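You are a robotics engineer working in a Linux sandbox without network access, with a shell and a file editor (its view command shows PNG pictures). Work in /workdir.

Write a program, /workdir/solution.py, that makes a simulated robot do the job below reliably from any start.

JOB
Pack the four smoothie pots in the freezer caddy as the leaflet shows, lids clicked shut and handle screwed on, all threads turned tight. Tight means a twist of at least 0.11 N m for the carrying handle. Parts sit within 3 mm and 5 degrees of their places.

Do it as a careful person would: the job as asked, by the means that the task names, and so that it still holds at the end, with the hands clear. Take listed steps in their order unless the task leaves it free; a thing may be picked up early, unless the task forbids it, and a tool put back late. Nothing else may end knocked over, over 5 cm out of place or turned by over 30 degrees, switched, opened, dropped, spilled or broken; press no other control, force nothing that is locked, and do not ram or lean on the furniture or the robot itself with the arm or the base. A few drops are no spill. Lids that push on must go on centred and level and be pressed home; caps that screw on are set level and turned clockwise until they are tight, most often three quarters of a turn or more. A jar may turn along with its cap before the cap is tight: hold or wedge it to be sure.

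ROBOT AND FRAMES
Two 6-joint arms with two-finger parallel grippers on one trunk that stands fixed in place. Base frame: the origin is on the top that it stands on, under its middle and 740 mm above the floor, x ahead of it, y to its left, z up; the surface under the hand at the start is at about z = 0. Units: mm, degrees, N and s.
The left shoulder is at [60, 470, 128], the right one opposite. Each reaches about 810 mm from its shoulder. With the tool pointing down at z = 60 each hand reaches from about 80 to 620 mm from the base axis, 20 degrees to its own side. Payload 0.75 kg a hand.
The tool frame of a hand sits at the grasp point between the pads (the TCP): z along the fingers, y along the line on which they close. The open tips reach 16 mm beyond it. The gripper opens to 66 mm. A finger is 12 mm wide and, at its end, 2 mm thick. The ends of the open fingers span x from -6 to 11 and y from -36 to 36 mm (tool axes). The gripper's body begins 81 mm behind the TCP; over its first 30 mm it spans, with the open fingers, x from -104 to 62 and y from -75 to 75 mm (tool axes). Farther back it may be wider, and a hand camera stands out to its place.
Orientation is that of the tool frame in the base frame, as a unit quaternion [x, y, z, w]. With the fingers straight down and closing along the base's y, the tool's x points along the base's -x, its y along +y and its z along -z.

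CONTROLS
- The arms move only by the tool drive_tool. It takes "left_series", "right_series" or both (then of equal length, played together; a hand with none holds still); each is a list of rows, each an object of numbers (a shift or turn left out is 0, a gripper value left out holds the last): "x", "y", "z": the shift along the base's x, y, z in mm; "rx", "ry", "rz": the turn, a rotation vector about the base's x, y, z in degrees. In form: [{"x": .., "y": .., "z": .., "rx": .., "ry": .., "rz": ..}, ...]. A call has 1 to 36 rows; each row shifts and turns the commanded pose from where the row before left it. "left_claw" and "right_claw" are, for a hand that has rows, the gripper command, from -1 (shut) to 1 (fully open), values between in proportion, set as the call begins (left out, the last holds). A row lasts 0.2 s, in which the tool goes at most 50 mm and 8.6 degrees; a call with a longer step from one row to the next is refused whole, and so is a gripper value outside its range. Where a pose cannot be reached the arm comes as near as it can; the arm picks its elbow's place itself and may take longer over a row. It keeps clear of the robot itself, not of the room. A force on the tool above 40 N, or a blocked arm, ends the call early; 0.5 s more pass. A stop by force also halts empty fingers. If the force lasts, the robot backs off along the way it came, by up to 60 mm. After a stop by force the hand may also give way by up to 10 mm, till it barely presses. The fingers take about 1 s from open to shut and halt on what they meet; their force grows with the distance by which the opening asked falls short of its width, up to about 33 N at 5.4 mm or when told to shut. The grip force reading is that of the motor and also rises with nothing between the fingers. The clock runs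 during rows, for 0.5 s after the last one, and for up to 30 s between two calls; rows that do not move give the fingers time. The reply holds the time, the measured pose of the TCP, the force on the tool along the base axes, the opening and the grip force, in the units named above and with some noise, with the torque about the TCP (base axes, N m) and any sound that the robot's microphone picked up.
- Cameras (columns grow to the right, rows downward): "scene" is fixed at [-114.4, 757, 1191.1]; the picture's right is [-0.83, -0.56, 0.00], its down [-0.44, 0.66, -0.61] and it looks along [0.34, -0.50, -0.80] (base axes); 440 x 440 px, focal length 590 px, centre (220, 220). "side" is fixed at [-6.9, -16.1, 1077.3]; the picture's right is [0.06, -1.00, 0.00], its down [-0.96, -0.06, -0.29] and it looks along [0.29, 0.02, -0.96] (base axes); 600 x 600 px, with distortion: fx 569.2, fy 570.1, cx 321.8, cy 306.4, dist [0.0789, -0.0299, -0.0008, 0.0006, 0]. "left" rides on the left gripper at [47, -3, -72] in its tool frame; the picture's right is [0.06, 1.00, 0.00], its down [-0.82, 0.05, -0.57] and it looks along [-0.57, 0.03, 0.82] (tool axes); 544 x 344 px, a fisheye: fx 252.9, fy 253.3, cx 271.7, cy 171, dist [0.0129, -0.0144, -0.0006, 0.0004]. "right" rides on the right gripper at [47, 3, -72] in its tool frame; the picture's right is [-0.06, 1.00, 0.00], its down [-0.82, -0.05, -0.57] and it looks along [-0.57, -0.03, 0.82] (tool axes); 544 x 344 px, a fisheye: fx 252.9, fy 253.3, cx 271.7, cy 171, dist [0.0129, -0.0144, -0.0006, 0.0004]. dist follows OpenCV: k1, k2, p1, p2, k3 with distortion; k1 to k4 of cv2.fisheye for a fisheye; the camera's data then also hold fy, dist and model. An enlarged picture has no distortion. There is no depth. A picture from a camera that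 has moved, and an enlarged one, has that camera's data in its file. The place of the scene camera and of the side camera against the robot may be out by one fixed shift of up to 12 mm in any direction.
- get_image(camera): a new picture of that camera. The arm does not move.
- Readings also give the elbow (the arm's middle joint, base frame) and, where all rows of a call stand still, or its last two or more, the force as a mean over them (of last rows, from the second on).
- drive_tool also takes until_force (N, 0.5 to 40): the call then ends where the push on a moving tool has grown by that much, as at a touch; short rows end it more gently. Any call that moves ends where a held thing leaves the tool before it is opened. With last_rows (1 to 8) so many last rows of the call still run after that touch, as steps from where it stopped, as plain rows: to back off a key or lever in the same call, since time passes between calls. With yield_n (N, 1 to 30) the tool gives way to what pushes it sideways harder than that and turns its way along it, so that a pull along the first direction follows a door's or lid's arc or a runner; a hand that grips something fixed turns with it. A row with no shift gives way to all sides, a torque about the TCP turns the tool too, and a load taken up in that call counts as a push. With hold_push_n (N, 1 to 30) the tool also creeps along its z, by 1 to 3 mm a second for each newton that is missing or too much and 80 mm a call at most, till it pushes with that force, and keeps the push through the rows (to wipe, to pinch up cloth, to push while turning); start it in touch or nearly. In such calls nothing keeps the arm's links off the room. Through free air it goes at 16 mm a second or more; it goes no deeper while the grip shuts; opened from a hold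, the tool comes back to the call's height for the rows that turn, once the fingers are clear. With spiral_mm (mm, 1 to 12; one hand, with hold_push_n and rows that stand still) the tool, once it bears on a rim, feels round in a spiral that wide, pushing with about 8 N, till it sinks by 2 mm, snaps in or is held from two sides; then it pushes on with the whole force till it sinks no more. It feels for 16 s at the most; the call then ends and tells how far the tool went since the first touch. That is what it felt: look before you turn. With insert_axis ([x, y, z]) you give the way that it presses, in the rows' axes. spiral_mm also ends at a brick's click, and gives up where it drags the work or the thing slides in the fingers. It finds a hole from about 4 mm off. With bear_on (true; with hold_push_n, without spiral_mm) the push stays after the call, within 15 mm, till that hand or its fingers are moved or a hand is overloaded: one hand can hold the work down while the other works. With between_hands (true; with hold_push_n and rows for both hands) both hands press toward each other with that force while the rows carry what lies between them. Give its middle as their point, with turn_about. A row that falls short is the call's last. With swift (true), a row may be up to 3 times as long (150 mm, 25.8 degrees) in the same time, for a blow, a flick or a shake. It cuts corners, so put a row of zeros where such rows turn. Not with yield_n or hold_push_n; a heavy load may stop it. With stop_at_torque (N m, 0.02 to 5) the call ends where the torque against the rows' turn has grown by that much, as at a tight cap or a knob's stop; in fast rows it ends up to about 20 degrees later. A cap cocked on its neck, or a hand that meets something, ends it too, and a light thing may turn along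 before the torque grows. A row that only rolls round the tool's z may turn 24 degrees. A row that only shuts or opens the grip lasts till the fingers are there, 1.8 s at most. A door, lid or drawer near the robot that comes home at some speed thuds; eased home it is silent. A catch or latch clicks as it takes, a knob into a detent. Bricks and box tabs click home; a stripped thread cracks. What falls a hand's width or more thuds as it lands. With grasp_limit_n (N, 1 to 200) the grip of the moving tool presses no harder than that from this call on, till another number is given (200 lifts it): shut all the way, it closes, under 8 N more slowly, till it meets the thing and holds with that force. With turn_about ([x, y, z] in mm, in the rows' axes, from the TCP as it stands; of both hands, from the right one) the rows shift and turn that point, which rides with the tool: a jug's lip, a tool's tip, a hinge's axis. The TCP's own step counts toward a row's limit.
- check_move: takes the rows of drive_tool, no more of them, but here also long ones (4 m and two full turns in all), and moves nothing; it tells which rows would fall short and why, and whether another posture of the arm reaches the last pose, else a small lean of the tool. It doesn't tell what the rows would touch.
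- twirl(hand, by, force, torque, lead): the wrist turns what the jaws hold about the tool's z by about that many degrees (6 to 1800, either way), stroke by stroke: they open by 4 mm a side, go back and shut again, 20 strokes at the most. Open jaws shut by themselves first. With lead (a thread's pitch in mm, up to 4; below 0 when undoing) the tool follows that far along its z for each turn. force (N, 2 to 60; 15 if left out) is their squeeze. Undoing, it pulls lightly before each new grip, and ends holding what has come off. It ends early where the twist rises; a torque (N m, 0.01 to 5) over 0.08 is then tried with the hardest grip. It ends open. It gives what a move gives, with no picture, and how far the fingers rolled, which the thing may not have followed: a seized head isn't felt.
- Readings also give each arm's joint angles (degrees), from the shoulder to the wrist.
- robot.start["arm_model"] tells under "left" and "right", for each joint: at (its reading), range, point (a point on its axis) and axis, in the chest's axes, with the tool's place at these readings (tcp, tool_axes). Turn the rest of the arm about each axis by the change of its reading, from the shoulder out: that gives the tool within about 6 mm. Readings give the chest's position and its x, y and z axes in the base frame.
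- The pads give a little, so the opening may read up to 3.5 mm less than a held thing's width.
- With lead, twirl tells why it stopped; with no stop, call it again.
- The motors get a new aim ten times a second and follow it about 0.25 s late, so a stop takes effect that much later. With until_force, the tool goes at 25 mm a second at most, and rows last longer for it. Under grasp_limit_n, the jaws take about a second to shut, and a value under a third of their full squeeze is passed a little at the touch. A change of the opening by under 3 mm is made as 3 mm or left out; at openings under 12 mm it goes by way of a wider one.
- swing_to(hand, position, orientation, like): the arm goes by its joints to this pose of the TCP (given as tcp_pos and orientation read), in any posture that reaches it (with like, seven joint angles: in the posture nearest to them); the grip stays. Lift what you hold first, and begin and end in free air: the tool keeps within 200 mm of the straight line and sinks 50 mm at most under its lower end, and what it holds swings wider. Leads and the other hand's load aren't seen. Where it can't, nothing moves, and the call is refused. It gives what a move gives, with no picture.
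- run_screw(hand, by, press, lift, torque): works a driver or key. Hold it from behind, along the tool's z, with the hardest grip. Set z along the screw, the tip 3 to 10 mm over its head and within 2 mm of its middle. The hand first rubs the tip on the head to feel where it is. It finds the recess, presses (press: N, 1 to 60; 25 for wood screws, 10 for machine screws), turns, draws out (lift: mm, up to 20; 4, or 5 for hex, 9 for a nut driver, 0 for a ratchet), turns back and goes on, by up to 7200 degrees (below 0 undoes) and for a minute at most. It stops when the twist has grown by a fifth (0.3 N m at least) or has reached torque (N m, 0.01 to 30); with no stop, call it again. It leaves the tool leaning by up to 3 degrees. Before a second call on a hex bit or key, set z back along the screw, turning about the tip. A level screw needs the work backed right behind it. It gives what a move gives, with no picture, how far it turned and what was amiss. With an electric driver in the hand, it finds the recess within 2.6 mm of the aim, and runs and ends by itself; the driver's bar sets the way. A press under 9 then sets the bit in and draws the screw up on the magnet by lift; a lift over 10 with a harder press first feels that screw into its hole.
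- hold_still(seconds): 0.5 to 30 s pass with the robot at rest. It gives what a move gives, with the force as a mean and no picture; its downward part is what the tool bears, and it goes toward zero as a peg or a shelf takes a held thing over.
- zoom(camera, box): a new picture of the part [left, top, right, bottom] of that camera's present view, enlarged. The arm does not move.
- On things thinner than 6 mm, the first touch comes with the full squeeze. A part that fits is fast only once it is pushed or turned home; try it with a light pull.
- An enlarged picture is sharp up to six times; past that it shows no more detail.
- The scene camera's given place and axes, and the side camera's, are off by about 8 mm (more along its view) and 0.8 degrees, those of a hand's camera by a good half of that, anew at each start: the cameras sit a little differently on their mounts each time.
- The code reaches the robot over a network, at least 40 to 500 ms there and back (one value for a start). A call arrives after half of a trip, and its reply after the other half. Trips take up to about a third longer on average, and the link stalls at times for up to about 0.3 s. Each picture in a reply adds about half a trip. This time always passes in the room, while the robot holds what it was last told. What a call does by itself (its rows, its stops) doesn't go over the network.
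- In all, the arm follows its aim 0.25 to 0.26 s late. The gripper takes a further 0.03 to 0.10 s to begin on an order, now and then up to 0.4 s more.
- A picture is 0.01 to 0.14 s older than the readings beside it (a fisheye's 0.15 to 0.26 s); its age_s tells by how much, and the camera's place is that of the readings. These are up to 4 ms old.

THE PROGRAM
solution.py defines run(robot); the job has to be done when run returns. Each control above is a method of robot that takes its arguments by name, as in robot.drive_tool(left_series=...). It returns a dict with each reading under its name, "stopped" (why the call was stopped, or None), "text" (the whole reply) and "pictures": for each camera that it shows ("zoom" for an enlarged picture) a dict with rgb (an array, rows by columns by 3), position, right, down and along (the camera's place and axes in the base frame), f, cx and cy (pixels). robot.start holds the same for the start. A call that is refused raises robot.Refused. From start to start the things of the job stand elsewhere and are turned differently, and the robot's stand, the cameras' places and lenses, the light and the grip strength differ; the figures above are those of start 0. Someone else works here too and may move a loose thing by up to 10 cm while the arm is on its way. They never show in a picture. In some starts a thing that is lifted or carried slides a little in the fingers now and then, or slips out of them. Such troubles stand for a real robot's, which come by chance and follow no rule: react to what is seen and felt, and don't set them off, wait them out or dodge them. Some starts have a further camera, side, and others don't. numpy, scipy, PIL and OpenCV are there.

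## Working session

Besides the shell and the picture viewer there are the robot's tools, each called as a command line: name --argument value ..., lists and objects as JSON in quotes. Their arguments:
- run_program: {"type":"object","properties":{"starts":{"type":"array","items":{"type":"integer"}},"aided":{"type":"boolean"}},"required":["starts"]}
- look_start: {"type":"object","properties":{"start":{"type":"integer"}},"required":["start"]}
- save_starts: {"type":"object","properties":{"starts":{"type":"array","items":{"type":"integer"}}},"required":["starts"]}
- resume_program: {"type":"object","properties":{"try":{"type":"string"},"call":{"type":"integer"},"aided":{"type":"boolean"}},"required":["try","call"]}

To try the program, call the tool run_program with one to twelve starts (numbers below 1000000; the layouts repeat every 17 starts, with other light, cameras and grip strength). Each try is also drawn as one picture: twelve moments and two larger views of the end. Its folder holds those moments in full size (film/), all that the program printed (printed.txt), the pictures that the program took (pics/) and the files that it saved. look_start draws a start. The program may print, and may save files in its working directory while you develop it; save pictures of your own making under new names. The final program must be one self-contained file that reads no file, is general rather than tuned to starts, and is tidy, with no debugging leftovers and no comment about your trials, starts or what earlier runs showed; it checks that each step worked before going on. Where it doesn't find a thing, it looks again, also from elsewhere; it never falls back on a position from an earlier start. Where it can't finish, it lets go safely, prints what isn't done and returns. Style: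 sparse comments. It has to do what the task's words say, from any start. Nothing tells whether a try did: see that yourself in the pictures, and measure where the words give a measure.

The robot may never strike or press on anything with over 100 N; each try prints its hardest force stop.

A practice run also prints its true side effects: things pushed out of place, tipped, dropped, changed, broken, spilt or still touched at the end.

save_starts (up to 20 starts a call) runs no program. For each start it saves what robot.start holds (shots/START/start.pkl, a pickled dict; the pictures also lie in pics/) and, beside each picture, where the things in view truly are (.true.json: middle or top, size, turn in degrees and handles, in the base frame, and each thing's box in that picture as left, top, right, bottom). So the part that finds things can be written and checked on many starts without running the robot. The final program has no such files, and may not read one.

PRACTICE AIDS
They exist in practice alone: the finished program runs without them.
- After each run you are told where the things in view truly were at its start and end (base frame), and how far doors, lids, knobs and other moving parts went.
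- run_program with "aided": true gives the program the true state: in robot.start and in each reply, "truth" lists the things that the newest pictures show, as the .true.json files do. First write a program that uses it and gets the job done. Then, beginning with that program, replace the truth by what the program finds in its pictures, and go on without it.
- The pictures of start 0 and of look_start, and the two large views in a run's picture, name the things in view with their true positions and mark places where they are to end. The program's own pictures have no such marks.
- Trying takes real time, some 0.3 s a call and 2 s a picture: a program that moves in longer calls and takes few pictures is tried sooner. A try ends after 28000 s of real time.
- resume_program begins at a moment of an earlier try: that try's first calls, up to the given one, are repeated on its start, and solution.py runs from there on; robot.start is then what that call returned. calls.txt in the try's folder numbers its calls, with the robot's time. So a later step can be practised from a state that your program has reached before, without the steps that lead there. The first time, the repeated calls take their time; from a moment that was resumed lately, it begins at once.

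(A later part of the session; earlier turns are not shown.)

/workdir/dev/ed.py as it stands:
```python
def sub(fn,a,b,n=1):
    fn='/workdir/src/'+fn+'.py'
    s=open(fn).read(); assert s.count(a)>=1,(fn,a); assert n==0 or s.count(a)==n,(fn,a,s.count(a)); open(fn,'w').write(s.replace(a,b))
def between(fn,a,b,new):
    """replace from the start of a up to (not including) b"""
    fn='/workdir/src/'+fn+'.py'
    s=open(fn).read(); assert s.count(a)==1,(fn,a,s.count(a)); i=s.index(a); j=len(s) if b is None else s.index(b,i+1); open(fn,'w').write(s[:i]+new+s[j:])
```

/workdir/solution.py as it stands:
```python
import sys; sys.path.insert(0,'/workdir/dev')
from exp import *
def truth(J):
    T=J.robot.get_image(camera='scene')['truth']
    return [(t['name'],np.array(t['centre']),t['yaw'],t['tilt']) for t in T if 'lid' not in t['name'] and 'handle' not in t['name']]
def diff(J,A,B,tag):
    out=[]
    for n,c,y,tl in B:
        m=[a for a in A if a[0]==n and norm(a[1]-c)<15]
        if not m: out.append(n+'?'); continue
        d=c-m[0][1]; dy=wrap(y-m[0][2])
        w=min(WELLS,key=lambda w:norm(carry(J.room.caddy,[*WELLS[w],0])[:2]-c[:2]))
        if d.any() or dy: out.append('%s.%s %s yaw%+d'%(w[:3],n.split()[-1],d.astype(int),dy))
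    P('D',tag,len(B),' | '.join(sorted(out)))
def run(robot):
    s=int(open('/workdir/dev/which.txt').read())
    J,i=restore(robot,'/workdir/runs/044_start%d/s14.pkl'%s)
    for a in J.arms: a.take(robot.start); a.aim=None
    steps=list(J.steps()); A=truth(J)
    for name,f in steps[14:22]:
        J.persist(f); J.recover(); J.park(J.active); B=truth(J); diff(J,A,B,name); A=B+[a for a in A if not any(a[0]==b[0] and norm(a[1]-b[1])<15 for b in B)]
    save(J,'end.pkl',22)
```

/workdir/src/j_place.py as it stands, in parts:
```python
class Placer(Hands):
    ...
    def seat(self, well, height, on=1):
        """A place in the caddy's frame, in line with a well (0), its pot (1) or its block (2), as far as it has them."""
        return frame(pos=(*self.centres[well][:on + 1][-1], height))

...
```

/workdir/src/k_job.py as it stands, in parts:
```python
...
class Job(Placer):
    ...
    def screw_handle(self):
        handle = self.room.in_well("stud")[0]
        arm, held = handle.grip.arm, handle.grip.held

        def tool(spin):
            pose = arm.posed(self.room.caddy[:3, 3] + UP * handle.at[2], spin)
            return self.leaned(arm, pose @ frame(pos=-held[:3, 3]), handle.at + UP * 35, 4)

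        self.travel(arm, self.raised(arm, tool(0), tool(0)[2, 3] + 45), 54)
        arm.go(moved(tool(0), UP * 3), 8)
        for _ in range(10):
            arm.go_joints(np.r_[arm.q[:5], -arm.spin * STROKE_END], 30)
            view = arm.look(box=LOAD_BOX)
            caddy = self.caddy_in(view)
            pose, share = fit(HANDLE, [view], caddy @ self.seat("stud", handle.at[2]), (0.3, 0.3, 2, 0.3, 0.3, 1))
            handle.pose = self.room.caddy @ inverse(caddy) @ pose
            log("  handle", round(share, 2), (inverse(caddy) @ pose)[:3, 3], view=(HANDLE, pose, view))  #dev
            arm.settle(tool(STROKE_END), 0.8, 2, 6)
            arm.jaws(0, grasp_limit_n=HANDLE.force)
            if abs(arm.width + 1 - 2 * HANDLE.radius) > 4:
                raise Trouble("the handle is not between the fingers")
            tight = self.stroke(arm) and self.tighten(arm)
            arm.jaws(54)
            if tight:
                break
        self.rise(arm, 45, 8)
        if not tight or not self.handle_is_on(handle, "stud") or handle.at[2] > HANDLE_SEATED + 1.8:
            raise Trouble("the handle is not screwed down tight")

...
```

```bash
cd /workdir; python dev/build.py; awk 'length>120{print FILENAME": "FNR": "length}' solution.py; wc -l solution.py; grep -n "log(\|trace(\|#dev" solution.py; python -c "
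import runpy; m=runpy.run_path('solution.py'); print('ok', 'run' in m)"; cp solution.py dev/final_055.py; diff dev/final_046.py solution.py | grep '^>' | cut -c1-140
```

```text
2254 lines; longest 121
undefined set()
unused {'run', '_'}
unused attrs set()
screw_handle {'share'}
solution.py: 1830: 121
2254 solution.py
130:    levels = np.log(rgb.astype(np.float32) + 8)
144:        brightness = np.log(self.rgb[..., 1:2].astype(np.float32) + 8)
770:    image = np.log(view.rgb[..., 2].astype(np.float32) + 20)
1662:            return sum(np.trace((spun @ inverse(grip.held))[:3, :3] @ rot.T) > 2.7 for rot in thing.missed)
ok True
>     """The direction of faint edges, as a vector with twice their angle, less the wood's grain; blur is in mm."""
>     scale = view.data["f"] / (view.pose[2, 3] - 10)
>     fine, grain = (cv2.GaussianBlur(field, (0, 0), mm * scale) for mm in (blur, 4.5))
>     return np.dstack([fine - 0.5 * grain, view.free])
>     """How well the edges run along the ends and sides of pots with these middles and axes, and how much shows."""
>     along = (seen[..., 0] * (dx * dx - dy * dy) + seen[..., 1] * 2 * dx * dy) / length
>     return along.sum(1) / length.sum(1), (seen[..., 2] * length).sum(1) / length.sum(1)
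> 
> 
> def pot_shows(views, pose):
>     """Whether a pot's edges are plain to see at this pose."""
>     scores = [pot_score(view, edge_field(view, 0.6), pose[None, :3, 3], pose[None, :3, 2])[0] for view in views]
>     return np.mean(scores) > 0.28
>             field = edge_field(view, blur)
>                 score, shown = pot_score(view, field, places[part], axes[part])
>                 total[part] += steep[part] * shown * score
>                 weight[part] += steep[part] * shown ** 2
>         self.share, self.searches = 0.0, 0
>         self.tried, self.missed, self.unreached, self.not_at = [], [], [], []
>     def survey(self, again=0):
>         """Views of the whole top, from other places each time again."""
>         stations = np.array([(190, 0), (190, -50), (190, -100), (340, -95), (340, -65), (480, -55),
>                              (480, -30), (340, -35), (340, -5), (480, -5)]) + (60 * (again % 2), 12 * (again % 3))
>             if share < (0.3 if kind is HANDLE else 0.4 if aloft or kind is POT and pot_shows(views, pose) else 0.5):
>         kind, ring = thing.kind, last + circle(105, 0, 6) @ yawed(25 * thing.searches)
>         views = self.survey(thing.searches) if far else [view for arm in self.arms for view in self.wide_views(
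>             arm, [point for point in ring if self.nearest(point) is arm])]
>         centre, half = (MIDDLE, SPAN) if far else (last, 220)
> 
>         def keep_out(points):
>             in_vain = sum(norm(points[..., :2] - place[:2]) < 20 for place in thing.not_at)
>             return self.taken(points, kind, thing) | (in_vain > 1)
> 
>             return [(place, score) for place, score in apart(found) if score > 0.19]
>                     thing.not_at = []
>                 thing.not_at.append(place)
>         thing.searches += 1
>         beside = carry(tool, block([-11, -5, 5, 11], np.outer((-1, 1), grip.opening / 2 + np.r_[4, 8]).ravel(), [TIP]))
>         tight += 2 * np.sum(self.room.floor(beside) > max(resting + 4, points[:, 2].min() - 1))
>         if share < (0.25 if len(thing.missed) > 2 or kind is POT and pot_shows([view], pose) else 0.45):
>     def seat(self, well, height, on=1):
>         """A place in the caddy's frame, in line with a well (0), its pot (1) or its block (2), as far as it has them."""
>         return frame(pos=(*self.centres[well][:on + 1][-1], height))
> POT_PLAY = 1.1  # by which a pot slides in its well when its lid is pressed on
>             slip, shift = np.r_[layers[0] - at, 0], np.r_[stack[1] - layers.mean(0), 0]
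>             worst = max(norm(layers - stack[1]).max() + POT_PLAY, norm(slip) + 0.3)
>             if worst < min(2.5 + 0.07 * count, 2.8) or count == NUDGES:
>             self.doubts.append("the %s may be over 3 mm or 5 degrees from its place" % kind.name)
>         arm, target = self.fetch(lid, self.seat(well, LID_SHUT + 2.5), well)
>         off = self.seated(lid, self.seat(well, LID_SHUT + 1), (3, 3, 2, 5, 5, 1))
```

```bash
cd /workdir/dev; python - <<'E'
from ed import *
sub('j_place','''"""A place in the caddy's frame, in line with a well (0), its pot (1) or its block (2), as far as it has them."""''','''"""A place in the caddy's frame, in line with a well (0) or, once they are in it, its pot (1) or block (2)."""''')
sub('k_job','''            pose, share = fit(HANDLE, [view], caddy @ self.seat("stud", handle.at[2]), (0.3, 0.3, 2, 0.3, 0.3, 1))''','''            pose, _ = fit(HANDLE, [view], caddy @ self.seat("stud", handle.at[2]), (0.3, 0.3, 2, 0.3, 0.3, 1))''')
sub('k_job','''log("  handle", round(share, 2),''','''log("  handle", round(_, 2),''')
E
cd ..; python dev/build.py; cp solution.py dev/final_055.py
```

```text
2254 lines; longest 120
undefined set()
unused {'_', 'run'}
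unused attrs set()
```

run_program --starts '[136,137,138,139,140,141,142,143,144,145,146,147]'

```text
start 136: the program ran to its end; ended at 1501 s after 866 calls; force stops 0; side effects: none; picture: runs/055_start136/film.png
truly, at the start (base frame, mm): freezer caddy middle [251.0, 6.0, 24.0], turned -170.0 degrees; freezer pot middle [467.0, 333.0, 39.0], turned 172.0 degrees; frozen spinach block middle [237.0, -195.0, 19.0], turned -163.0 degrees; banana chunk middle [346.0, -229.0, 20.0], turned -16.0 degrees; freezer pot middle [440.0, 180.0, 39.0], turned -90.0 degrees; frozen carrot block middle [298.0, -317.0, 19.0], turned 88.0 degrees; mango cube middle [133.0, -161.0, 11.0], turned 3.0 degrees; freezer pot middle [350.0, 270.0, 39.0], turned -90.0 degrees; frozen raspberry block middle [467.0, -186.0, 19.0], turned -164.0 degrees; hulled strawberry middle [420.0, -296.0, 22.0], turned 130.0 degrees; freezer pot middle [350.0, 197.0, 39.0], turned 68.0 degrees; frozen blueberry block middle [437.0, -370.0, 16.0], turned -41.0 degrees; kiwi chunk middle [369.0, -340.0, 17.0], turned -179.0 degrees; pot lid middle [342.0, 385.0, 14.0], turned 6.0 degrees; pot lid middle [209.0, 365.0, 13.0], turned 175.0 degrees; pot lid middle [199.0, 265.0, 11.0], turned 100.0 degrees
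truly, at the end (base frame, mm): freezer caddy middle [251.0, 6.0, 24.0], turned -170.0 degrees; freezer pot middle [200.0, 42.0, 45.0], turned 158.0 degrees; frozen spinach block middle [301.0, -30.0, 29.0], turned -158.0 degrees; banana chunk middle [300.0, -30.0, 52.0], turned 4.0 degrees; freezer pot middle [215.0, -44.0, 45.0], turned -65.0 degrees; frozen carrot block middle [215.0, -44.0, 29.0], turned 170.0 degrees; mango cube middle [215.0, -45.0, 51.0], turned 11.0 degrees; freezer pot middle [287.0, 57.0, 45.0], turned -115.0 degrees; frozen raspberry block middle [287.0, 56.0, 29.0], turned -112.0 degrees; hulled strawberry middle [287.0, 57.0, 54.0], turned 177.0 degrees; freezer pot middle [301.0, -29.0, 45.0], turned 67.0 degrees; frozen blueberry block middle [200.0, 43.0, 29.0], turned -66.0 degrees; kiwi chunk middle [200.0, 42.0, 49.0], turned -130.0 degrees; pot lid middle [200.0, 42.0, 75.0], turned -9.0 degrees; pot lid middle [287.0, 57.0, 75.0], turned 114.0 degrees; pot lid middle [215.0, -44.0, 75.0], turned 69.0 degrees
The caddy is packed.

start 137: the program ran to its end; ended at 1575 s after 915 calls; force stops 0; side effects: none; picture: runs/055_start137/film.png
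truly, at the start (base frame, mm): freezer caddy middle [358.0, -32.0, 24.0], turned -88.0 degrees; freezer pot middle [460.0, 249.0, 39.0], turned 92.0 degrees; frozen spinach block middle [342.0, -249.0, 19.0], turned -4.0 degrees; banana chunk middle [237.0, -264.0, 20.0], turned -149.0 degrees; freezer pot middle [417.0, 172.0, 39.0], turned -93.0 degrees; frozen carrot block middle [408.0, -186.0, 19.0], turned -58.0 degrees; mango cube middle [245.0, -214.0, 19.0], turned -138.0 degrees; freezer pot middle [263.0, 214.0, 39.0], turned 47.0 degrees; frozen raspberry block middle [267.0, -329.0, 19.0], turned 127.0 degrees; hulled strawberry middle [350.0, -365.0, 22.0], turned -90.0 degrees; freezer pot middle [350.0, 130.0, 39.0], turned -90.0 degrees; frozen blueberry block middle [428.0, -291.0, 19.0], turned -76.0 degrees; kiwi chunk middle [304.0, -393.0, 17.0], turned -105.0 degrees; pot lid middle [350.0, 310.0, 14.0], turned -90.0 degrees; pot lid middle [208.0, 376.0, 10.0], turned 52.0 degrees; pot lid middle [140.0, 188.0, 6.0], turned -111.0 degrees
truly, at the end (base frame, mm): freezer caddy middle [358.0, -32.0, 24.0], turned -88.0 degrees; freezer pot middle [315.0, -77.0, 45.0], turned 56.0 degrees; frozen spinach block middle [400.0, 13.0, 29.0], turned 12.0 degrees; banana chunk middle [401.0, 13.0, 52.0], turned -152.0 degrees; freezer pot middle [403.0, -75.0, 45.0], turned -171.0 degrees; frozen carrot block middle [403.0, -75.0, 29.0], turned -48.0 degrees; mango cube middle [403.0, -75.0, 51.0], turned -88.0 degrees; freezer pot middle [313.0, 12.0, 45.0], turned 59.0 degrees; frozen raspberry block middle [313.0, 12.0, 29.0], turned 155.0 degrees; hulled strawberry middle [312.0, 12.0, 54.0], turned -42.0 degrees; freezer pot middle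 [401.0, 14.0, 45.0], turned -133.0 degrees; frozen blueberry block middle [315.0, -76.0, 29.0], turned -45.0 degrees; kiwi chunk middle [318.0, -76.0, 49.0], turned -65.0 degrees; pot lid middle [313.0, 12.0, 75.0], turned -103.0 degrees; pot lid middle [315.0, -77.0, 75.0], turned -170.0 degrees; pot lid middle [403.0, -75.0, 75.0], turned -165.0 degrees
The caddy is packed.

start 138: the program ran to its end; ended at 1718 s after 893 calls; force stops 0; side effects: none; picture: runs/055_start138/film.png
truly, at the start (base frame, mm): freezer caddy middle [322.0, 50.0, 24.0], turned 5.0 degrees; freezer pot middle [480.0, 345.0, 39.0], turned -22.0 degrees; frozen spinach block middle [426.0, -192.0, 19.0], turned 58.0 degrees; banana chunk middle [327.0, -281.0, 20.0], turned -23.0 degrees; freezer pot middle [275.0, 330.0, 39.0], turned 111.0 degrees; frozen carrot block middle [479.0, -96.0, 17.0], turned -60.0 degrees; mango cube middle [275.0, -115.0, 19.0], turned -90.0 degrees; freezer pot middle [350.0, 320.0, 39.0], turned -90.0 degrees; frozen raspberry block middle [449.0, -258.0, 19.0], turned 100.0 degrees; hulled strawberry middle [374.0, -284.0, 22.0], turned -9.0 degrees; freezer pot middle [350.0, 230.0, 39.0], turned -90.0 degrees; frozen blueberry block middle [241.0, -269.0, 19.0], turned 83.0 degrees; kiwi chunk middle [349.0, -204.0, 17.0], turned -91.0 degrees; pot lid middle [384.0, 403.0, 14.0], turned -109.0 degrees; pot lid middle [231.0, 487.0, 6.0], turned -66.0 degrees; pot lid middle [73.0, 309.0, 6.0], turned -51.0 degrees
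truly, at the end (base frame, mm): freezer caddy middle [322.0, 49.0, 24.0], turned 5.0 degrees; freezer pot middle [370.0, 10.0, 45.0], turned -23.0 degrees; frozen spinach block middle [275.0, 89.0, 29.0], turned 49.0 degrees; banana chunk middle [276.0, 89.0, 52.0], turned 31.0 degrees; freezer pot middle [282.0, 2.0, 45.0], turned 79.0 degrees; frozen carrot block middle [361.0, 99.0, 29.0], turned 81.0 degrees; mango cube middle [363.0, 99.0, 51.0], turned -85.0 degrees; freezer pot middle [362.0, 98.0, 45.0], turned -93.0 degrees; frozen raspberry block middle [282.0, 2.0, 29.0], turned 136.0 degrees; hulled strawberry middle [282.0, 2.0, 54.0], turned 30.0 degrees; freezer pot middle [274.0, 90.0, 45.0], turned -91.0 degrees; frozen blueberry block middle [370.0, 10.0, 29.0], turned 90.0 degrees; kiwi chunk middle [370.0, 12.0, 49.0], turned -79.0 degrees; pot lid middle [362.0, 98.0, 75.0], turned -149.0 degrees; pot lid middle [370.0, 10.0, 75.0], turned -69.0 degrees; pot lid middle [282.0, 2.0, 75.0], turned -110.0 degrees
The caddy is packed.

start 139: the program ran to its end; ended at 2027 s after 1067 calls; force stops 0; side effects: none; picture: runs/055_start139/film.png
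truly, at the start (base frame, mm): freezer caddy middle [348.0, 46.0, 24.0], turned -90.0 degrees; freezer pot middle [481.0, 326.0, 39.0], turned -93.0 degrees; frozen spinach block middle [423.0, -117.0, 19.0], turned 66.0 degrees; banana chunk middle [337.0, -297.0, 20.0], turned -170.0 degrees; freezer pot middle [440.0, 230.0, 39.0], turned -90.0 degrees; frozen carrot block middle [263.0, -315.0, 18.0], turned -126.0 degrees; mango cube middle [119.0, -86.0, 11.0], turned 70.0 degrees; freezer pot middle [350.0, 320.0, 39.0], turned -90.0 degrees; frozen raspberry block middle [275.0, -190.0, 19.0], turned -90.0 degrees; hulled strawberry middle [218.0, -185.0, 17.0], turned 169.0 degrees; freezer pot middle [350.0, 230.0, 39.0], turned -90.0 degrees; frozen blueberry block middle [417.0, -303.0, 19.0], turned 86.0 degrees; kiwi chunk middle [336.0, -118.0, 17.0], turned 172.0 degrees; pot lid middle [350.0, 410.0, 14.0], turned -90.0 degrees; pot lid middle [240.0, 441.0, 14.0], turned 153.0 degrees; pot lid middle [260.0, 320.0, 14.0], turned -90.0 degrees
truly, at the end (base frame, mm): freezer caddy middle [348.0, 46.0, 24.0], turned -90.0 degrees; freezer pot middle [304.0, 3.0, 45.0], turned -155.0 degrees; frozen spinach block middle [390.0, 90.0, 29.0], turned 121.0 degrees; banana chunk middle [392.0, 90.0, 52.0], turned 16.0 degrees; freezer pot middle [392.0, 2.0, 45.0], turned -112.0 degrees; frozen carrot block middle [392.0, 3.0, 29.0], turned -20.0 degrees; mango cube middle [391.0, 3.0, 51.0], turned 95.0 degrees; freezer pot middle [303.0, 91.0, 45.0], turned -101.0 degrees; frozen raspberry block middle [303.0, 90.0, 29.0], turned -33.0 degrees; hulled strawberry middle [304.0, 89.0, 54.0], turned -81.0 degrees; freezer pot middle [391.0, 90.0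, 45.0], turned -101.0 degrees; frozen blueberry block middle [303.0, 3.0, 29.0], turned 125.0 degrees; kiwi chunk middle [305.0, 2.0, 49.0], turned -178.0 degrees; pot lid middle [303.0, 91.0, 75.0], turned -117.0 degrees; pot lid middle [304.0, 3.0, 75.0], turned 120.0 degrees; pot lid middle [392.0, 2.0, 75.0], turned -106.0 degrees
The caddy is packed.

start 140: the program ran to its end; ended at 1868 s after 1016 calls; force stops 0; side effects: none; picture: runs/055_start140/film.png
truly, at the start (base frame, mm): freezer caddy middle [348.0, 15.0, 24.0], turned -4.0 degrees; freezer pot middle [411.0, 297.0, 39.0], turned 166.0 degrees; frozen spinach block middle [234.0, -350.0, 19.0], turned 39.0 degrees; banana chunk middle [353.0, -224.0, 20.0], turned 101.0 degrees; freezer pot middle [390.0, 180.0, 39.0], turned -90.0 degrees; frozen carrot block middle [427.0, -261.0, 17.0], turned 173.0 degrees; mango cube middle [170.0, -166.0, 16.0], turned -144.0 degrees; freezer pot middle [316.0, 252.0, 39.0], turned 5.0 degrees; frozen raspberry block middle [170.0, -243.0, 16.0], turned 98.0 degrees; hulled strawberry middle [350.0, -274.0, 22.0], turned 66.0 degrees; freezer pot middle [300.0, 180.0, 39.0], turned -90.0 degrees; frozen blueberry block middle [409.0, -368.0, 17.0], turned -78.0 degrees; kiwi chunk middle [277.0, -183.0, 17.0], turned 156.0 degrees; pot lid middle [300.0, 360.0, 14.0], turned -90.0 degrees; pot lid middle [18.0, 254.0, 6.0], turned 15.0 degrees; pot lid middle [210.0, 270.0, 14.0], turned -90.0 degrees
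truly, at the end (base frame, mm): freezer caddy middle [348.0, 15.0, 24.0], turned -4.0 degrees; freezer pot middle [389.0, -33.0, 45.0], turned 94.0 degrees; frozen spinach block middle [308.0, 62.0, 29.0], turned 70.0 degrees; banana chunk middle [307.0, 63.0, 52.0], turned 85.0 degrees; freezer pot middle [395.0, 56.0, 45.0], turned -79.0 degrees; frozen carrot block middle [395.0, 56.0, 29.0], turned 111.0 degrees; mango cube middle [394.0, 56.0, 51.0], turned 176.0 degrees; freezer pot middle [300.0, -25.0, 45.0], turned -18.0 degrees; frozen raspberry block middle [300.0, -25.0, 29.0], turned 9.0 degrees; hulled strawberry middle [300.0, -24.0, 54.0], turned 97.0 degrees; freezer pot middle [308.0, 62.0, 45.0], turned -19.0 degrees; frozen blueberry block middle [388.0, -33.0, 29.0], turned 20.0 degrees; kiwi chunk middle [389.0, -34.0, 49.0], turned 155.0 degrees; pot lid middle [300.0, -25.0, 75.0], turned -130.0 degrees; pot lid middle [389.0, -33.0, 75.0], turned 117.0 degrees; pot lid middle [308.0, 62.0, 75.0], turned -96.0 degrees
The caddy is packed.

start 141: the program ran to its end; ended at 1648 s after 947 calls; force stops 0; side effects: none; picture: runs/055_start141/film.png
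truly, at the start (base frame, mm): freezer caddy middle [209.0, 8.0, 24.0], turned 178.0 degrees; freezer pot middle [391.0, 246.0, 39.0], turned 144.0 degrees; frozen spinach block middle [382.0, -140.0, 19.0], turned 99.0 degrees; banana chunk middle [313.0, -233.0, 20.0], turned -77.0 degrees; freezer pot middle [374.0, 162.0, 39.0], turned 1.0 degrees; frozen carrot block middle [303.0, -312.0, 19.0], turned -63.0 degrees; mango cube middle [225.0, -165.0, 19.0], turned -90.0 degrees; freezer pot middle [221.0, 383.0, 39.0], turned -179.0 degrees; frozen raspberry block middle [298.0, -170.0, 19.0], turned -32.0 degrees; hulled strawberry middle [243.0, -311.0, 22.0], turned -17.0 degrees; freezer pot middle [300.0, 180.0, 39.0], turned -90.0 degrees; frozen blueberry block middle [401.0, -341.0, 19.0], turned 5.0 degrees; kiwi chunk middle [169.0, -251.0, 14.0], turned 92.0 degrees; pot lid middle [319.0, 368.0, 14.0], turned -118.0 degrees; pot lid middle [55.0, 305.0, 6.0], turned -12.0 degrees; pot lid middle [210.0, 270.0, 14.0], turned -90.0 degrees
truly, at the end (base frame, mm): freezer caddy middle [209.0, 8.0, 24.0], turned 178.0 degrees; freezer pot middle [254.0, 51.0, 45.0], turned 114.0 degrees; frozen spinach block middle [250.0, -37.0, 29.0], turned 99.0 degrees; banana chunk middle [250.0, -36.0, 52.0], turned -53.0 degrees; freezer pot middle [163.0, -33.0, 45.0], turned 26.0 degrees; frozen carrot block middle [162.0, -33.0, 29.0], turned -21.0 degrees; mango cube middle [162.0, -34.0, 51.0], turned -93.0 degrees; freezer pot middle [166.0, 55.0, 45.0], turned 72.0 degrees; frozen raspberry block middle [254.0, 51.0, 29.0], turned -16.0 degrees; hulled strawberry middle [254.0, 51.0, 54.0], turned 9.0 degrees; freezer pot middle [250.0, -37.0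, 45.0], turned -111.0 degrees; frozen blueberry block middle [166.0, 54.0, 29.0], turned 63.0 degrees; kiwi chunk middle [166.0, 55.0, 49.0], turned -14.0 degrees; pot lid middle [166.0, 55.0, 75.0], turned -174.0 degrees; pot lid middle [254.0, 51.0, 75.0], turned 15.0 degrees; pot lid middle [163.0, -33.0, 75.0], turned -156.0 degrees
The caddy is packed.

start 142: the program ran to its end; ended at 1899 s after 1138 calls; force stops 0; side effects: none; picture: runs/055_start142/film.png
truly, at the start (base frame, mm): freezer caddy middle [354.0, -44.0, 24.0], turned -84.0 degrees; freezer pot middle [473.0, 164.0, 39.0], turned -91.0 degrees; frozen spinach block middle [224.0, -384.0, 17.0], turned -98.0 degrees; banana chunk middle [498.0, -345.0, 14.0], turned -91.0 degrees; freezer pot middle [264.0, 215.0, 39.0], turned 143.0 degrees; frozen carrot block middle [404.0, -386.0, 19.0], turned 50.0 degrees; mango cube middle [200.0, -221.0, 11.0], turned -136.0 degrees; freezer pot middle [350.0, 220.0, 39.0], turned -90.0 degrees; frozen raspberry block middle [274.0, -264.0, 19.0], turned -44.0 degrees; hulled strawberry middle [297.0, -354.0, 22.0], turned -23.0 degrees; freezer pot middle [374.0, 116.0, 39.0], turned 51.0 degrees; frozen blueberry block middle [477.0, -417.0, 16.0], turned 68.0 degrees; kiwi chunk middle [371.0, -301.0, 17.0], turned 21.0 degrees; pot lid middle [350.0, 310.0, 14.0], turned -90.0 degrees; pot lid middle [253.0, 398.0, 6.0], turned -144.0 degrees; pot lid middle [134.0, 179.0, 6.0], turned 79.0 degrees
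truly, at the end (base frame, mm): freezer caddy middle [354.0, -44.0, 24.0], turned -84.0 degrees; freezer pot middle [402.0, -84.0, 45.0], turned -131.0 degrees; frozen spinach block middle [393.0, 6.0, 29.0], turned -52.0 degrees; banana chunk middle [393.0, 7.0, 52.0], turned -77.0 degrees; freezer pot middle [306.0, -4.0, 45.0], turned 131.0 degrees; frozen carrot block middle [402.0, -85.0, 29.0], turned 85.0 degrees; mango cube middle [402.0, -85.0, 51.0], turned -175.0 degrees; freezer pot middle [314.0, -93.0, 45.0], turned -115.0 degrees; frozen raspberry block middle [306.0, -4.0, 29.0], turned -25.0 degrees; hulled strawberry middle [307.0, -6.0, 54.0], turned 15.0 degrees; freezer pot middle [393.0, 5.0, 45.0], turned 41.0 degrees; frozen blueberry block middle [314.0, -93.0, 29.0], turned 141.0 degrees; kiwi chunk middle [316.0, -92.0, 49.0], turned 47.0 degrees; pot lid middle [306.0, -4.0, 75.0], turned -161.0 degrees; pot lid middle [314.0, -93.0, 75.0], turned 34.0 degrees; pot lid middle [402.0, -84.0, 75.0], turned 43.0 degrees
The caddy is packed.

start 143: the program ran to its end; ended at 1959 s after 1073 calls; force stops 0; side effects: none; picture: runs/055_start143/film.png
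truly, at the start (base frame, mm): freezer caddy middle [374.0, -49.0, 24.0], turned -96.0 degrees; freezer pot middle [482.0, 266.0, 39.0], turned 76.0 degrees; frozen spinach block middle [276.0, -387.0, 19.0], turned -91.0 degrees; banana chunk middle [483.0, -399.0, 16.0], turned 131.0 degrees; freezer pot middle [421.0, 147.0, 39.0], turned 100.0 degrees; frozen carrot block middle [478.0, -228.0, 17.0], turned -82.0 degrees; mango cube middle [237.0, -214.0, 19.0], turned -150.0 degrees; freezer pot middle [350.0, 220.0, 39.0], turned -90.0 degrees; frozen raspberry block middle [482.0, -301.0, 16.0], turned 91.0 degrees; hulled strawberry middle [410.0, -324.0, 22.0], turned 51.0 degrees; freezer pot middle [350.0, 130.0, 39.0], turned -90.0 degrees; frozen blueberry block middle [344.0, -289.0, 19.0], turned -168.0 degrees; kiwi chunk middle [395.0, -201.0, 17.0], turned -15.0 degrees; pot lid middle [372.0, 299.0, 14.0], turned 171.0 degrees; pot lid middle [202.0, 330.0, 12.0], turned 85.0 degrees; pot lid middle [202.0, 239.0, 12.0], turned 121.0 degrees
truly, at the end (base frame, mm): freezer caddy middle [374.0, -49.0, 24.0], turned -96.0 degrees; freezer pot middle [326.0, -89.0, 45.0], turned -40.0 degrees; frozen spinach block middle [420.0, -10.0, 29.0], turned -60.0 degrees; banana chunk middle [420.0, -10.0, 52.0], turned -173.0 degrees; freezer pot middle [421.0, -10.0, 45.0], turned 50.0 degrees; frozen carrot block middle [412.0, -97.0, 29.0], turned 145.0 degrees; mango cube middle [412.0, -97.0, 51.0], turned -96.0 degrees; freezer pot middle [334.0, 0.0, 45.0], turned -93.0 degrees; frozen raspberry block middle [332.0, 0.0, 29.0], turned -176.0 degrees; hulled strawberry middle [333.0, -1.0, 54.0], turned 89.0 degrees; freezer pot middle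 [412.0, -97.0, 45.0], turned -107.0 degrees; frozen blueberry block middle [325.0, -89.0, 29.0], turned -146.0 degrees; kiwi chunk middle [325.0, -90.0, 49.0], turned -20.0 degrees; pot lid middle [334.0, 0.0, 75.0], turned 79.0 degrees; pot lid middle [326.0, -89.0, 75.0], turned -146.0 degrees; pot lid middle [412.0, -97.0, 75.0], turned -114.0 degrees
The caddy is packed.

start 144: the program ran to its end; ended at 1599 s after 907 calls; force stops 0; side effects: none; picture: runs/055_start144/film.png
truly, at the start (base frame, mm): freezer caddy middle [378.0, 62.0, 24.0], turned -90.0 degrees; freezer pot middle [467.0, 343.0, 39.0], turned -29.0 degrees; frozen spinach block middle [459.0, -239.0, 19.0], turned 23.0 degrees; banana chunk middle [458.0, -127.0, 20.0], turned 69.0 degrees; freezer pot middle [461.0, 242.0, 39.0], turned -36.0 degrees; frozen carrot block middle [242.0, -285.0, 19.0], turned -39.0 degrees; mango cube middle [275.0, -115.0, 19.0], turned -90.0 degrees; freezer pot middle [327.0, 327.0, 39.0], turned 114.0 degrees; frozen raspberry block middle [343.0, -318.0, 17.0], turned 46.0 degrees; hulled strawberry middle [377.0, -242.0, 22.0], turned 99.0 degrees; freezer pot middle [366.0, 235.0, 39.0], turned 24.0 degrees; frozen blueberry block middle [270.0, -180.0, 19.0], turned -164.0 degrees; kiwi chunk middle [403.0, -99.0, 17.0], turned 63.0 degrees; pot lid middle [350.0, 410.0, 14.0], turned -90.0 degrees; pot lid middle [217.0, 489.0, 6.0], turned -98.0 degrees; pot lid middle [229.0, 361.0, 14.0], turned -141.0 degrees
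truly, at the end (base frame, mm): freezer caddy middle [378.0, 62.0, 24.0], turned -90.0 degrees; freezer pot middle [335.0, 19.0, 45.0], turned 29.0 degrees; frozen spinach block middle [421.0, 107.0, 29.0], turned -70.0 degrees; banana chunk middle [421.0, 107.0, 52.0], turned 26.0 degrees; freezer pot middle [422.0, 19.0, 45.0], turned -77.0 degrees; frozen carrot block middle [422.0, 20.0, 29.0], turned -30.0 degrees; mango cube middle [421.0, 20.0, 51.0], turned -89.0 degrees; freezer pot middle [334.0, 107.0, 45.0], turned 109.0 degrees; frozen raspberry block middle [335.0, 107.0, 29.0], turned 41.0 degrees; hulled strawberry middle [336.0, 107.0, 54.0], turned -176.0 degrees; freezer pot middle [421.0, 107.0, 45.0], turned 16.0 degrees; frozen blueberry block middle [335.0, 19.0, 29.0], turned -157.0 degrees; kiwi chunk middle [335.0, 19.0, 49.0], turned 76.0 degrees; pot lid middle [334.0, 107.0, 75.0], turned -131.0 degrees; pot lid middle [335.0, 19.0, 75.0], turned -110.0 degrees; pot lid middle [422.0, 19.0, 75.0], turned 1.0 degrees
The caddy is packed.

start 145: the program ran to its end; ended at 1908 s after 1060 calls; force stops 0; side effects: none; picture: runs/055_start145/film.png
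truly, at the start (base frame, mm): freezer caddy middle [208.0, 11.0, 24.0], turned -179.0 degrees; freezer pot middle [434.0, 281.0, 39.0], turned -136.0 degrees; frozen spinach block middle [230.0, -299.0, 19.0], turned -15.0 degrees; banana chunk middle [385.0, -224.0, 20.0], turned -121.0 degrees; freezer pot middle [390.0, 180.0, 39.0], turned -90.0 degrees; frozen carrot block middle [398.0, -110.0, 16.0], turned -13.0 degrees; mango cube middle [155.0, -175.0, 11.0], turned -49.0 degrees; freezer pot middle [300.0, 270.0, 39.0], turned -90.0 degrees; frozen raspberry block middle [290.0, -231.0, 19.0], turned 109.0 degrees; hulled strawberry middle [317.0, -399.0, 10.0], turned -159.0 degrees; freezer pot middle [300.0, 180.0, 39.0], turned -90.0 degrees; frozen blueberry block middle [300.0, -139.0, 19.0], turned -141.0 degrees; kiwi chunk middle [211.0, -199.0, 17.0], turned -76.0 degrees; pot lid middle [325.0, 379.0, 14.0], turned -4.0 degrees; pot lid middle [47.0, 318.0, 6.0], turned 146.0 degrees; pot lid middle [210.0, 270.0, 14.0], turned -90.0 degrees
truly, at the end (base frame, mm): freezer caddy middle [208.0, 11.0, 24.0], turned -179.0 degrees; freezer pot middle [163.0, 56.0, 45.0], turned 56.0 degrees; frozen spinach block middle [253.0, -32.0, 29.0], turned 6.0 degrees; banana chunk middle [253.0, -31.0, 52.0], turned -110.0 degrees; freezer pot middle [164.0, -33.0, 45.0], turned -64.0 degrees; frozen carrot block middle [163.0, -33.0, 29.0], turned -23.0 degrees; mango cube middle [163.0, -33.0, 51.0], turned -90.0 degrees; freezer pot middle [252.0, 56.0, 45.0], turned -116.0 degrees; frozen raspberry block middle [253.0, 56.0, 29.0], turned 134.0 degrees; hulled strawberry middle [252.0, 56.0, 54.0], turned 138.0 degrees; freezer pot middle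 [252.0, -32.0, 45.0], turned -111.0 degrees; frozen blueberry block middle [164.0, 56.0, 29.0], turned -64.0 degrees; kiwi chunk middle [164.0, 55.0, 49.0], turned -56.0 degrees; pot lid middle [163.0, 56.0, 75.0], turned -41.0 degrees; pot lid middle [252.0, 56.0, 75.0], turned 174.0 degrees; pot lid middle [164.0, -33.0, 75.0], turned 145.0 degrees
The caddy is packed.

start 146: the program ran to its end; ended at 1689 s after 927 calls; force stops 0; side effects: none; picture: runs/055_start146/film.png
truly, at the start (base frame, mm): freezer caddy middle [359.0, 60.0, 24.0], turned -96.0 degrees; freezer pot middle [440.0, 320.0, 39.0], turned -90.0 degrees; frozen spinach block middle [251.0, -127.0, 19.0], turned 31.0 degrees; banana chunk middle [237.0, -291.0, 20.0], turned -106.0 degrees; freezer pot middle [440.0, 230.0, 39.0], turned -90.0 degrees; frozen carrot block middle [358.0, -219.0, 19.0], turned -116.0 degrees; mango cube middle [144.0, -123.0, 11.0], turned -21.0 degrees; freezer pot middle [350.0, 320.0, 39.0], turned -90.0 degrees; frozen raspberry block middle [217.0, -229.0, 16.0], turned 69.0 degrees; hulled strawberry middle [338.0, -308.0, 22.0], turned 53.0 degrees; freezer pot middle [350.0, 230.0, 39.0], turned -90.0 degrees; frozen blueberry block middle [421.0, -226.0, 19.0], turned 3.0 degrees; kiwi chunk middle [318.0, -119.0, 17.0], turned 52.0 degrees; pot lid middle [350.0, 410.0, 14.0], turned -90.0 degrees; pot lid middle [227.0, 498.0, 6.0], turned 137.0 degrees; pot lid middle [202.0, 316.0, 12.0], turned -163.0 degrees
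truly, at the end (base frame, mm): freezer caddy middle [359.0, 60.0, 24.0], turned -96.0 degrees; freezer pot middle [310.0, 20.0, 45.0], turned 151.0 degrees; frozen spinach block middle [407.0, 100.0, 29.0], turned 37.0 degrees; banana chunk middle [406.0, 99.0, 52.0], turned 125.0 degrees; freezer pot middle [407.0, 99.0, 45.0], turned -4.0 degrees; frozen carrot block middle [398.0, 12.0, 29.0], turned -100.0 degrees; mango cube middle [399.0, 12.0, 51.0], turned -5.0 degrees; freezer pot middle [320.0, 108.0, 45.0], turned -97.0 degrees; frozen raspberry block middle [319.0, 108.0, 29.0], turned 10.0 degrees; hulled strawberry middle [319.0, 109.0, 54.0], turned -76.0 degrees; freezer pot middle [399.0, 12.0, 45.0], turned -81.0 degrees; frozen blueberry block middle [310.0, 21.0, 29.0], turned 33.0 degrees; kiwi chunk middle [310.0, 21.0, 49.0], turned 62.0 degrees; pot lid middle [320.0, 108.0, 75.0], turned -133.0 degrees; pot lid middle [310.0, 20.0, 75.0], turned -54.0 degrees; pot lid middle [399.0, 12.0, 75.0], turned -86.0 degrees
The caddy is packed.

start 147: the program ran to its end; ended at 1660 s after 912 calls; force stops 0; side effects: none; picture: runs/055_start147/film.png
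truly, at the start (base frame, mm): freezer caddy middle [372.0, -41.0, 24.0], turned -95.0 degrees; freezer pot middle [424.0, 225.0, 39.0], turned 117.0 degrees; frozen spinach block middle [290.0, -241.0, 19.0], turned 136.0 degrees; banana chunk middle [431.0, -272.0, 20.0], turned 6.0 degrees; freezer pot middle [413.0, 136.0, 39.0], turned -90.0 degrees; frozen carrot block middle [469.0, -200.0, 19.0], turned 96.0 degrees; mango cube middle [191.0, -218.0, 11.0], turned -92.0 degrees; freezer pot middle [350.0, 220.0, 39.0], turned -90.0 degrees; frozen raspberry block middle [241.0, -326.0, 19.0], turned 109.0 degrees; hulled strawberry middle [324.0, -370.0, 22.0], turned 169.0 degrees; freezer pot middle [323.0, 121.0, 39.0], turned 9.0 degrees; frozen blueberry block middle [481.0, -344.0, 16.0], turned 8.0 degrees; kiwi chunk middle [351.0, -238.0, 17.0], turned -9.0 degrees; pot lid middle [350.0, 310.0, 14.0], turned -90.0 degrees; pot lid middle [249.0, 344.0, 14.0], turned -10.0 degrees; pot lid middle [128.0, 268.0, 6.0], turned 75.0 degrees
truly, at the end (base frame, mm): freezer caddy middle [372.0, -41.0, 24.0], turned -95.0 degrees; freezer pot middle [324.0, -81.0, 45.0], turned 87.0 degrees; frozen spinach block middle [420.0, -1.0, 29.0], turned 145.0 degrees; banana chunk middle [419.0, -2.0, 52.0], turned 31.0 degrees; freezer pot middle [420.0, -1.0, 45.0], turned -38.0 degrees; frozen carrot block middle [412.0, -89.0, 29.0], turned 50.0 degrees; mango cube middle [412.0, -90.0, 51.0], turned -95.0 degrees; freezer pot middle [332.0, 7.0, 45.0], turned -168.0 degrees; frozen raspberry block middle [332.0, 6.0, 29.0], turned 132.0 degrees; hulled strawberry middle [332.0, 8.0, 54.0], turned -155.0 degrees; freezer pot middle [411.0, -89.0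, 45.0], turned -9.0 degrees; frozen blueberry block middle [323.0, -81.0, 29.0], turned 79.0 degrees; kiwi chunk middle [324.0, -81.0, 49.0], turned 10.0 degrees; pot lid middle [411.0, -89.0, 75.0], turned -2.0 degrees; pot lid middle [324.0, -81.0, 75.0], turned 120.0 degrees; pot lid middle [332.0, 7.0, 75.0], turned 88.0 degrees
The caddy is packed.
```

```bash
cd /workdir/dev; cat > ends2.py <<'E'
import numpy as np
def report(n,cad,yaw,mango,pots,fills):
    c,s=np.cos(np.radians(yaw)),np.sin(np.radians(yaw)); R=np.array([[c,-s],[s,c]]); out=[]; N=np.linalg.norm
    for i,(w,at) in enumerate(dict(green=(-44,44),orange=(44,44),pink=(-44,-44),purple=(44,-44)).items()):
        p=cad+R@at; pot=min((np.array(q,float) for q in pots),key=lambda q:N(q-p)); b,f=np.array(fills[2*i:2*i+2],float)
        out.append((max(N(x-p) for x in (pot,b,f)),max(N(b-pot),N(f-pot),N(f-b))))
    print(n,'from well',np.round([o[0] for o in out],1),'within stack',np.round([o[1] for o in out],1),'mango turn',(mango-yaw+45)%90-45)
if __name__=='__main__':
    report(136,(251,6),-170,11,[(200,42),(215,-44),(287,57),(301,-29)],[(301,-30),(300,-30),(215,-44),(215,-45),(287,56),(287,57),(200,43),(200,42)])
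    report(137,(358,-32),-88,-88,[(315,-77),(403,-75),(313,12),(401,14)],[(400,13),(401,13),(403,-75),(403,-75),(313,12),(312,12),(315,-76),(318,-76)])
    report(138,(322,49),5,-85,[(370,10),(282,2),(362,98),(274,90)],[(275,89),(276,89),(361,99),(363,99),(282,2),(282,2),(370,10),(370,12)])
    report(139,(348,46),-90,95,[(304,3),(392,2),(303,91),(391,90)],[(390,90),(392,90),(392,3),(391,3),(303,90),(304,89),(303,3),(305,2)])
    report(140,(348,15),-4,176,[(389,-33),(395,56),(300,-25),(308,62)],[(308,62),(307,63),(395,56),(394,56),(300,-25),(300,-24),(388,-33),(389,-34)])
    report(141,(209,8),178,-93,[(254,51),(163,-33),(166,55),(250,-37)],[(250,-37),(250,-36),(162,-33),(162,-34),(254,51),(254,51),(166,54),(166,55)])
    report(142,(354,-44),-84,-175,[(402,-84),(306,-4),(314,-93),(393,5)],[(393,6),(393,7),(402,-85),(402,-85),(306,-4),(307,-6),(314,-93),(316,-92)])
    report(143,(374,-49),-96,-96,[(326,-89),(421,-10),(334,0),(412,-97)],[(420,-10),(420,-10),(412,-97),(412,-97),(332,0),(333,-1),(325,-89),(325,-90)])
    report(144,(378,62),-90,-89,[(335,19),(422,19),(334,107),(421,107)],[(421,107),(421,107),(422,20),(421,20),(335,107),(336,107),(335,19),(335,19)])
    report(145,(208,11),-179,-90,[(163,56),(164,-33),(252,56),(252,-32)],[(253,-32),(253,-31),(163,-33),(163,-33),(253,56),(252,56),(164,56),(164,55)])
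    report(146,(359,60),-96,-5,[(310,20),(407,99),(320,108),(399,12)],[(407,100),(406,99),(398,12),(399,12),(319,108),(319,109),(310,21),(310,21)])
    report(147,(372,-41),-95,-95,[(324,-81),(420,-1),(332,7),(411,-89)],[(420,-1),(419,-2),(412,-89),(412,-90),(332,6),(332,8),(323,-81),(324,-81)])
E
python ends2.py; ls ../runs/055_start137/film
```

```text
136 from well [2.  1.  1.  1.3] within stack [1.4 1.  1.  1. ] mango turn 1
137 from well [0.8 0.8 1.6 2.9] within stack [1.4 0.  1.  3.2] mango turn 0
138 from well [1.7 2.5 0.7 3. ] within stack [2.2 2.  0.  2. ] mango turn 0
139 from well [2.  1.4 1.4 1.4] within stack [2.  1.4 2.2 2.2] mango turn 5
140 from well [1.1 1.  2.1 2. ] within stack [1.4 1.  1.  1.4] mango turn 0
141 from well [2.1 2.1 0.8 1.6] within stack [1.  1.4 0.  1. ] mango turn -1
142 from well [2.6 1.9 1.8 1.2] within stack [2.  1.  2.2 2.2] mango turn -1
143 from well [2.4 1.2 2.9 1.9] within stack [1.  0.  2.  1.4] mango turn 0
144 from well [1.4 2.2 2.2 1.4] within stack [0.  1.4 2.  0. ] mango turn 1
145 from well [1.2 1.9 1.8 1.9] within stack [1.4 1.  1.  1.4] mango turn -1
146 from well [1.4 0.9 1.1 1.1] within stack [1.4 1.  1.4 1. ] mango turn 1
147 from well [1.2 1.3 1.3 1.3] within stack [1.4 1.4 2.  1. ] mango turn 0
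00_0s.png
01_51s.png
02_89s.png
03_161s.png
04_251s.png
05_385s.png
06_528s.png
07_722s.png
08_897s.png
09_1112s.png
10_1299s.png
11_1575s.png
```

View /workdir/runs/055_start137/film.png

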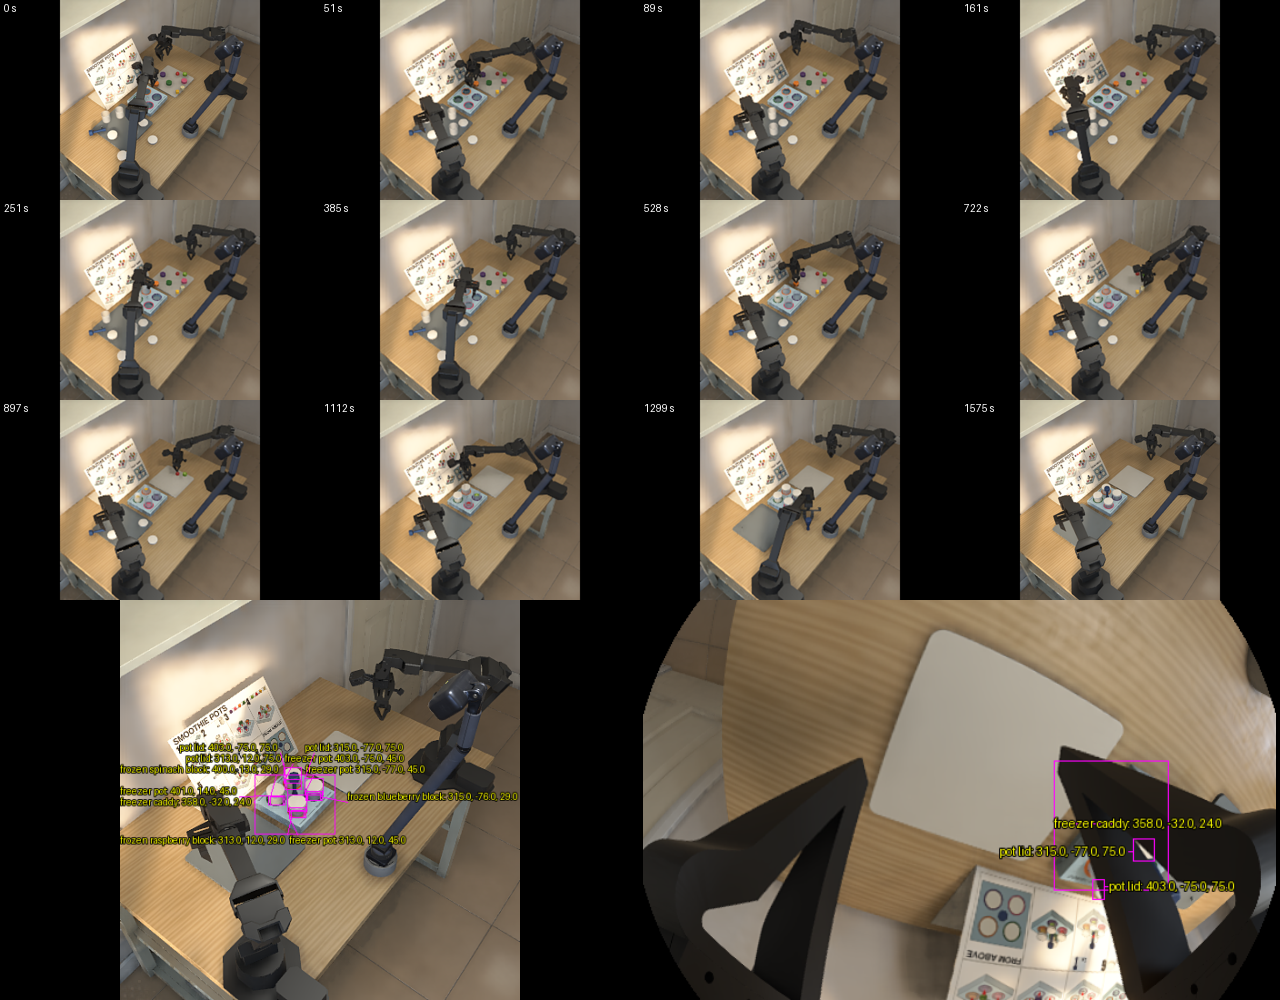

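```bash
cd /workdir; cmp solution.py dev/final_055.py && echo same; wc -l solution.py src/*.py; ls runs | tail -20
```

```text
same
  2254 solution.py
   217 src/a_base.py
   350 src/b_arm.py
   121 src/c_caddy.py
   153 src/d_spot.py
   325 src/e_fit.py
   135 src/f_room.py
   151 src/g_setup.py
   154 src/h_find.py
   228 src/i_hands.py
   160 src/j_place.py
   295 src/k_job.py
  4543 total
051_start104
051_start105
051_start107
051_start109
051_start130
052_start130
053_start105
054_start105
055_start136
055_start137
055_start138
055_start139
055_start140
055_start141
055_start142
055_start143
055_start144
055_start145
055_start146
055_start147
```

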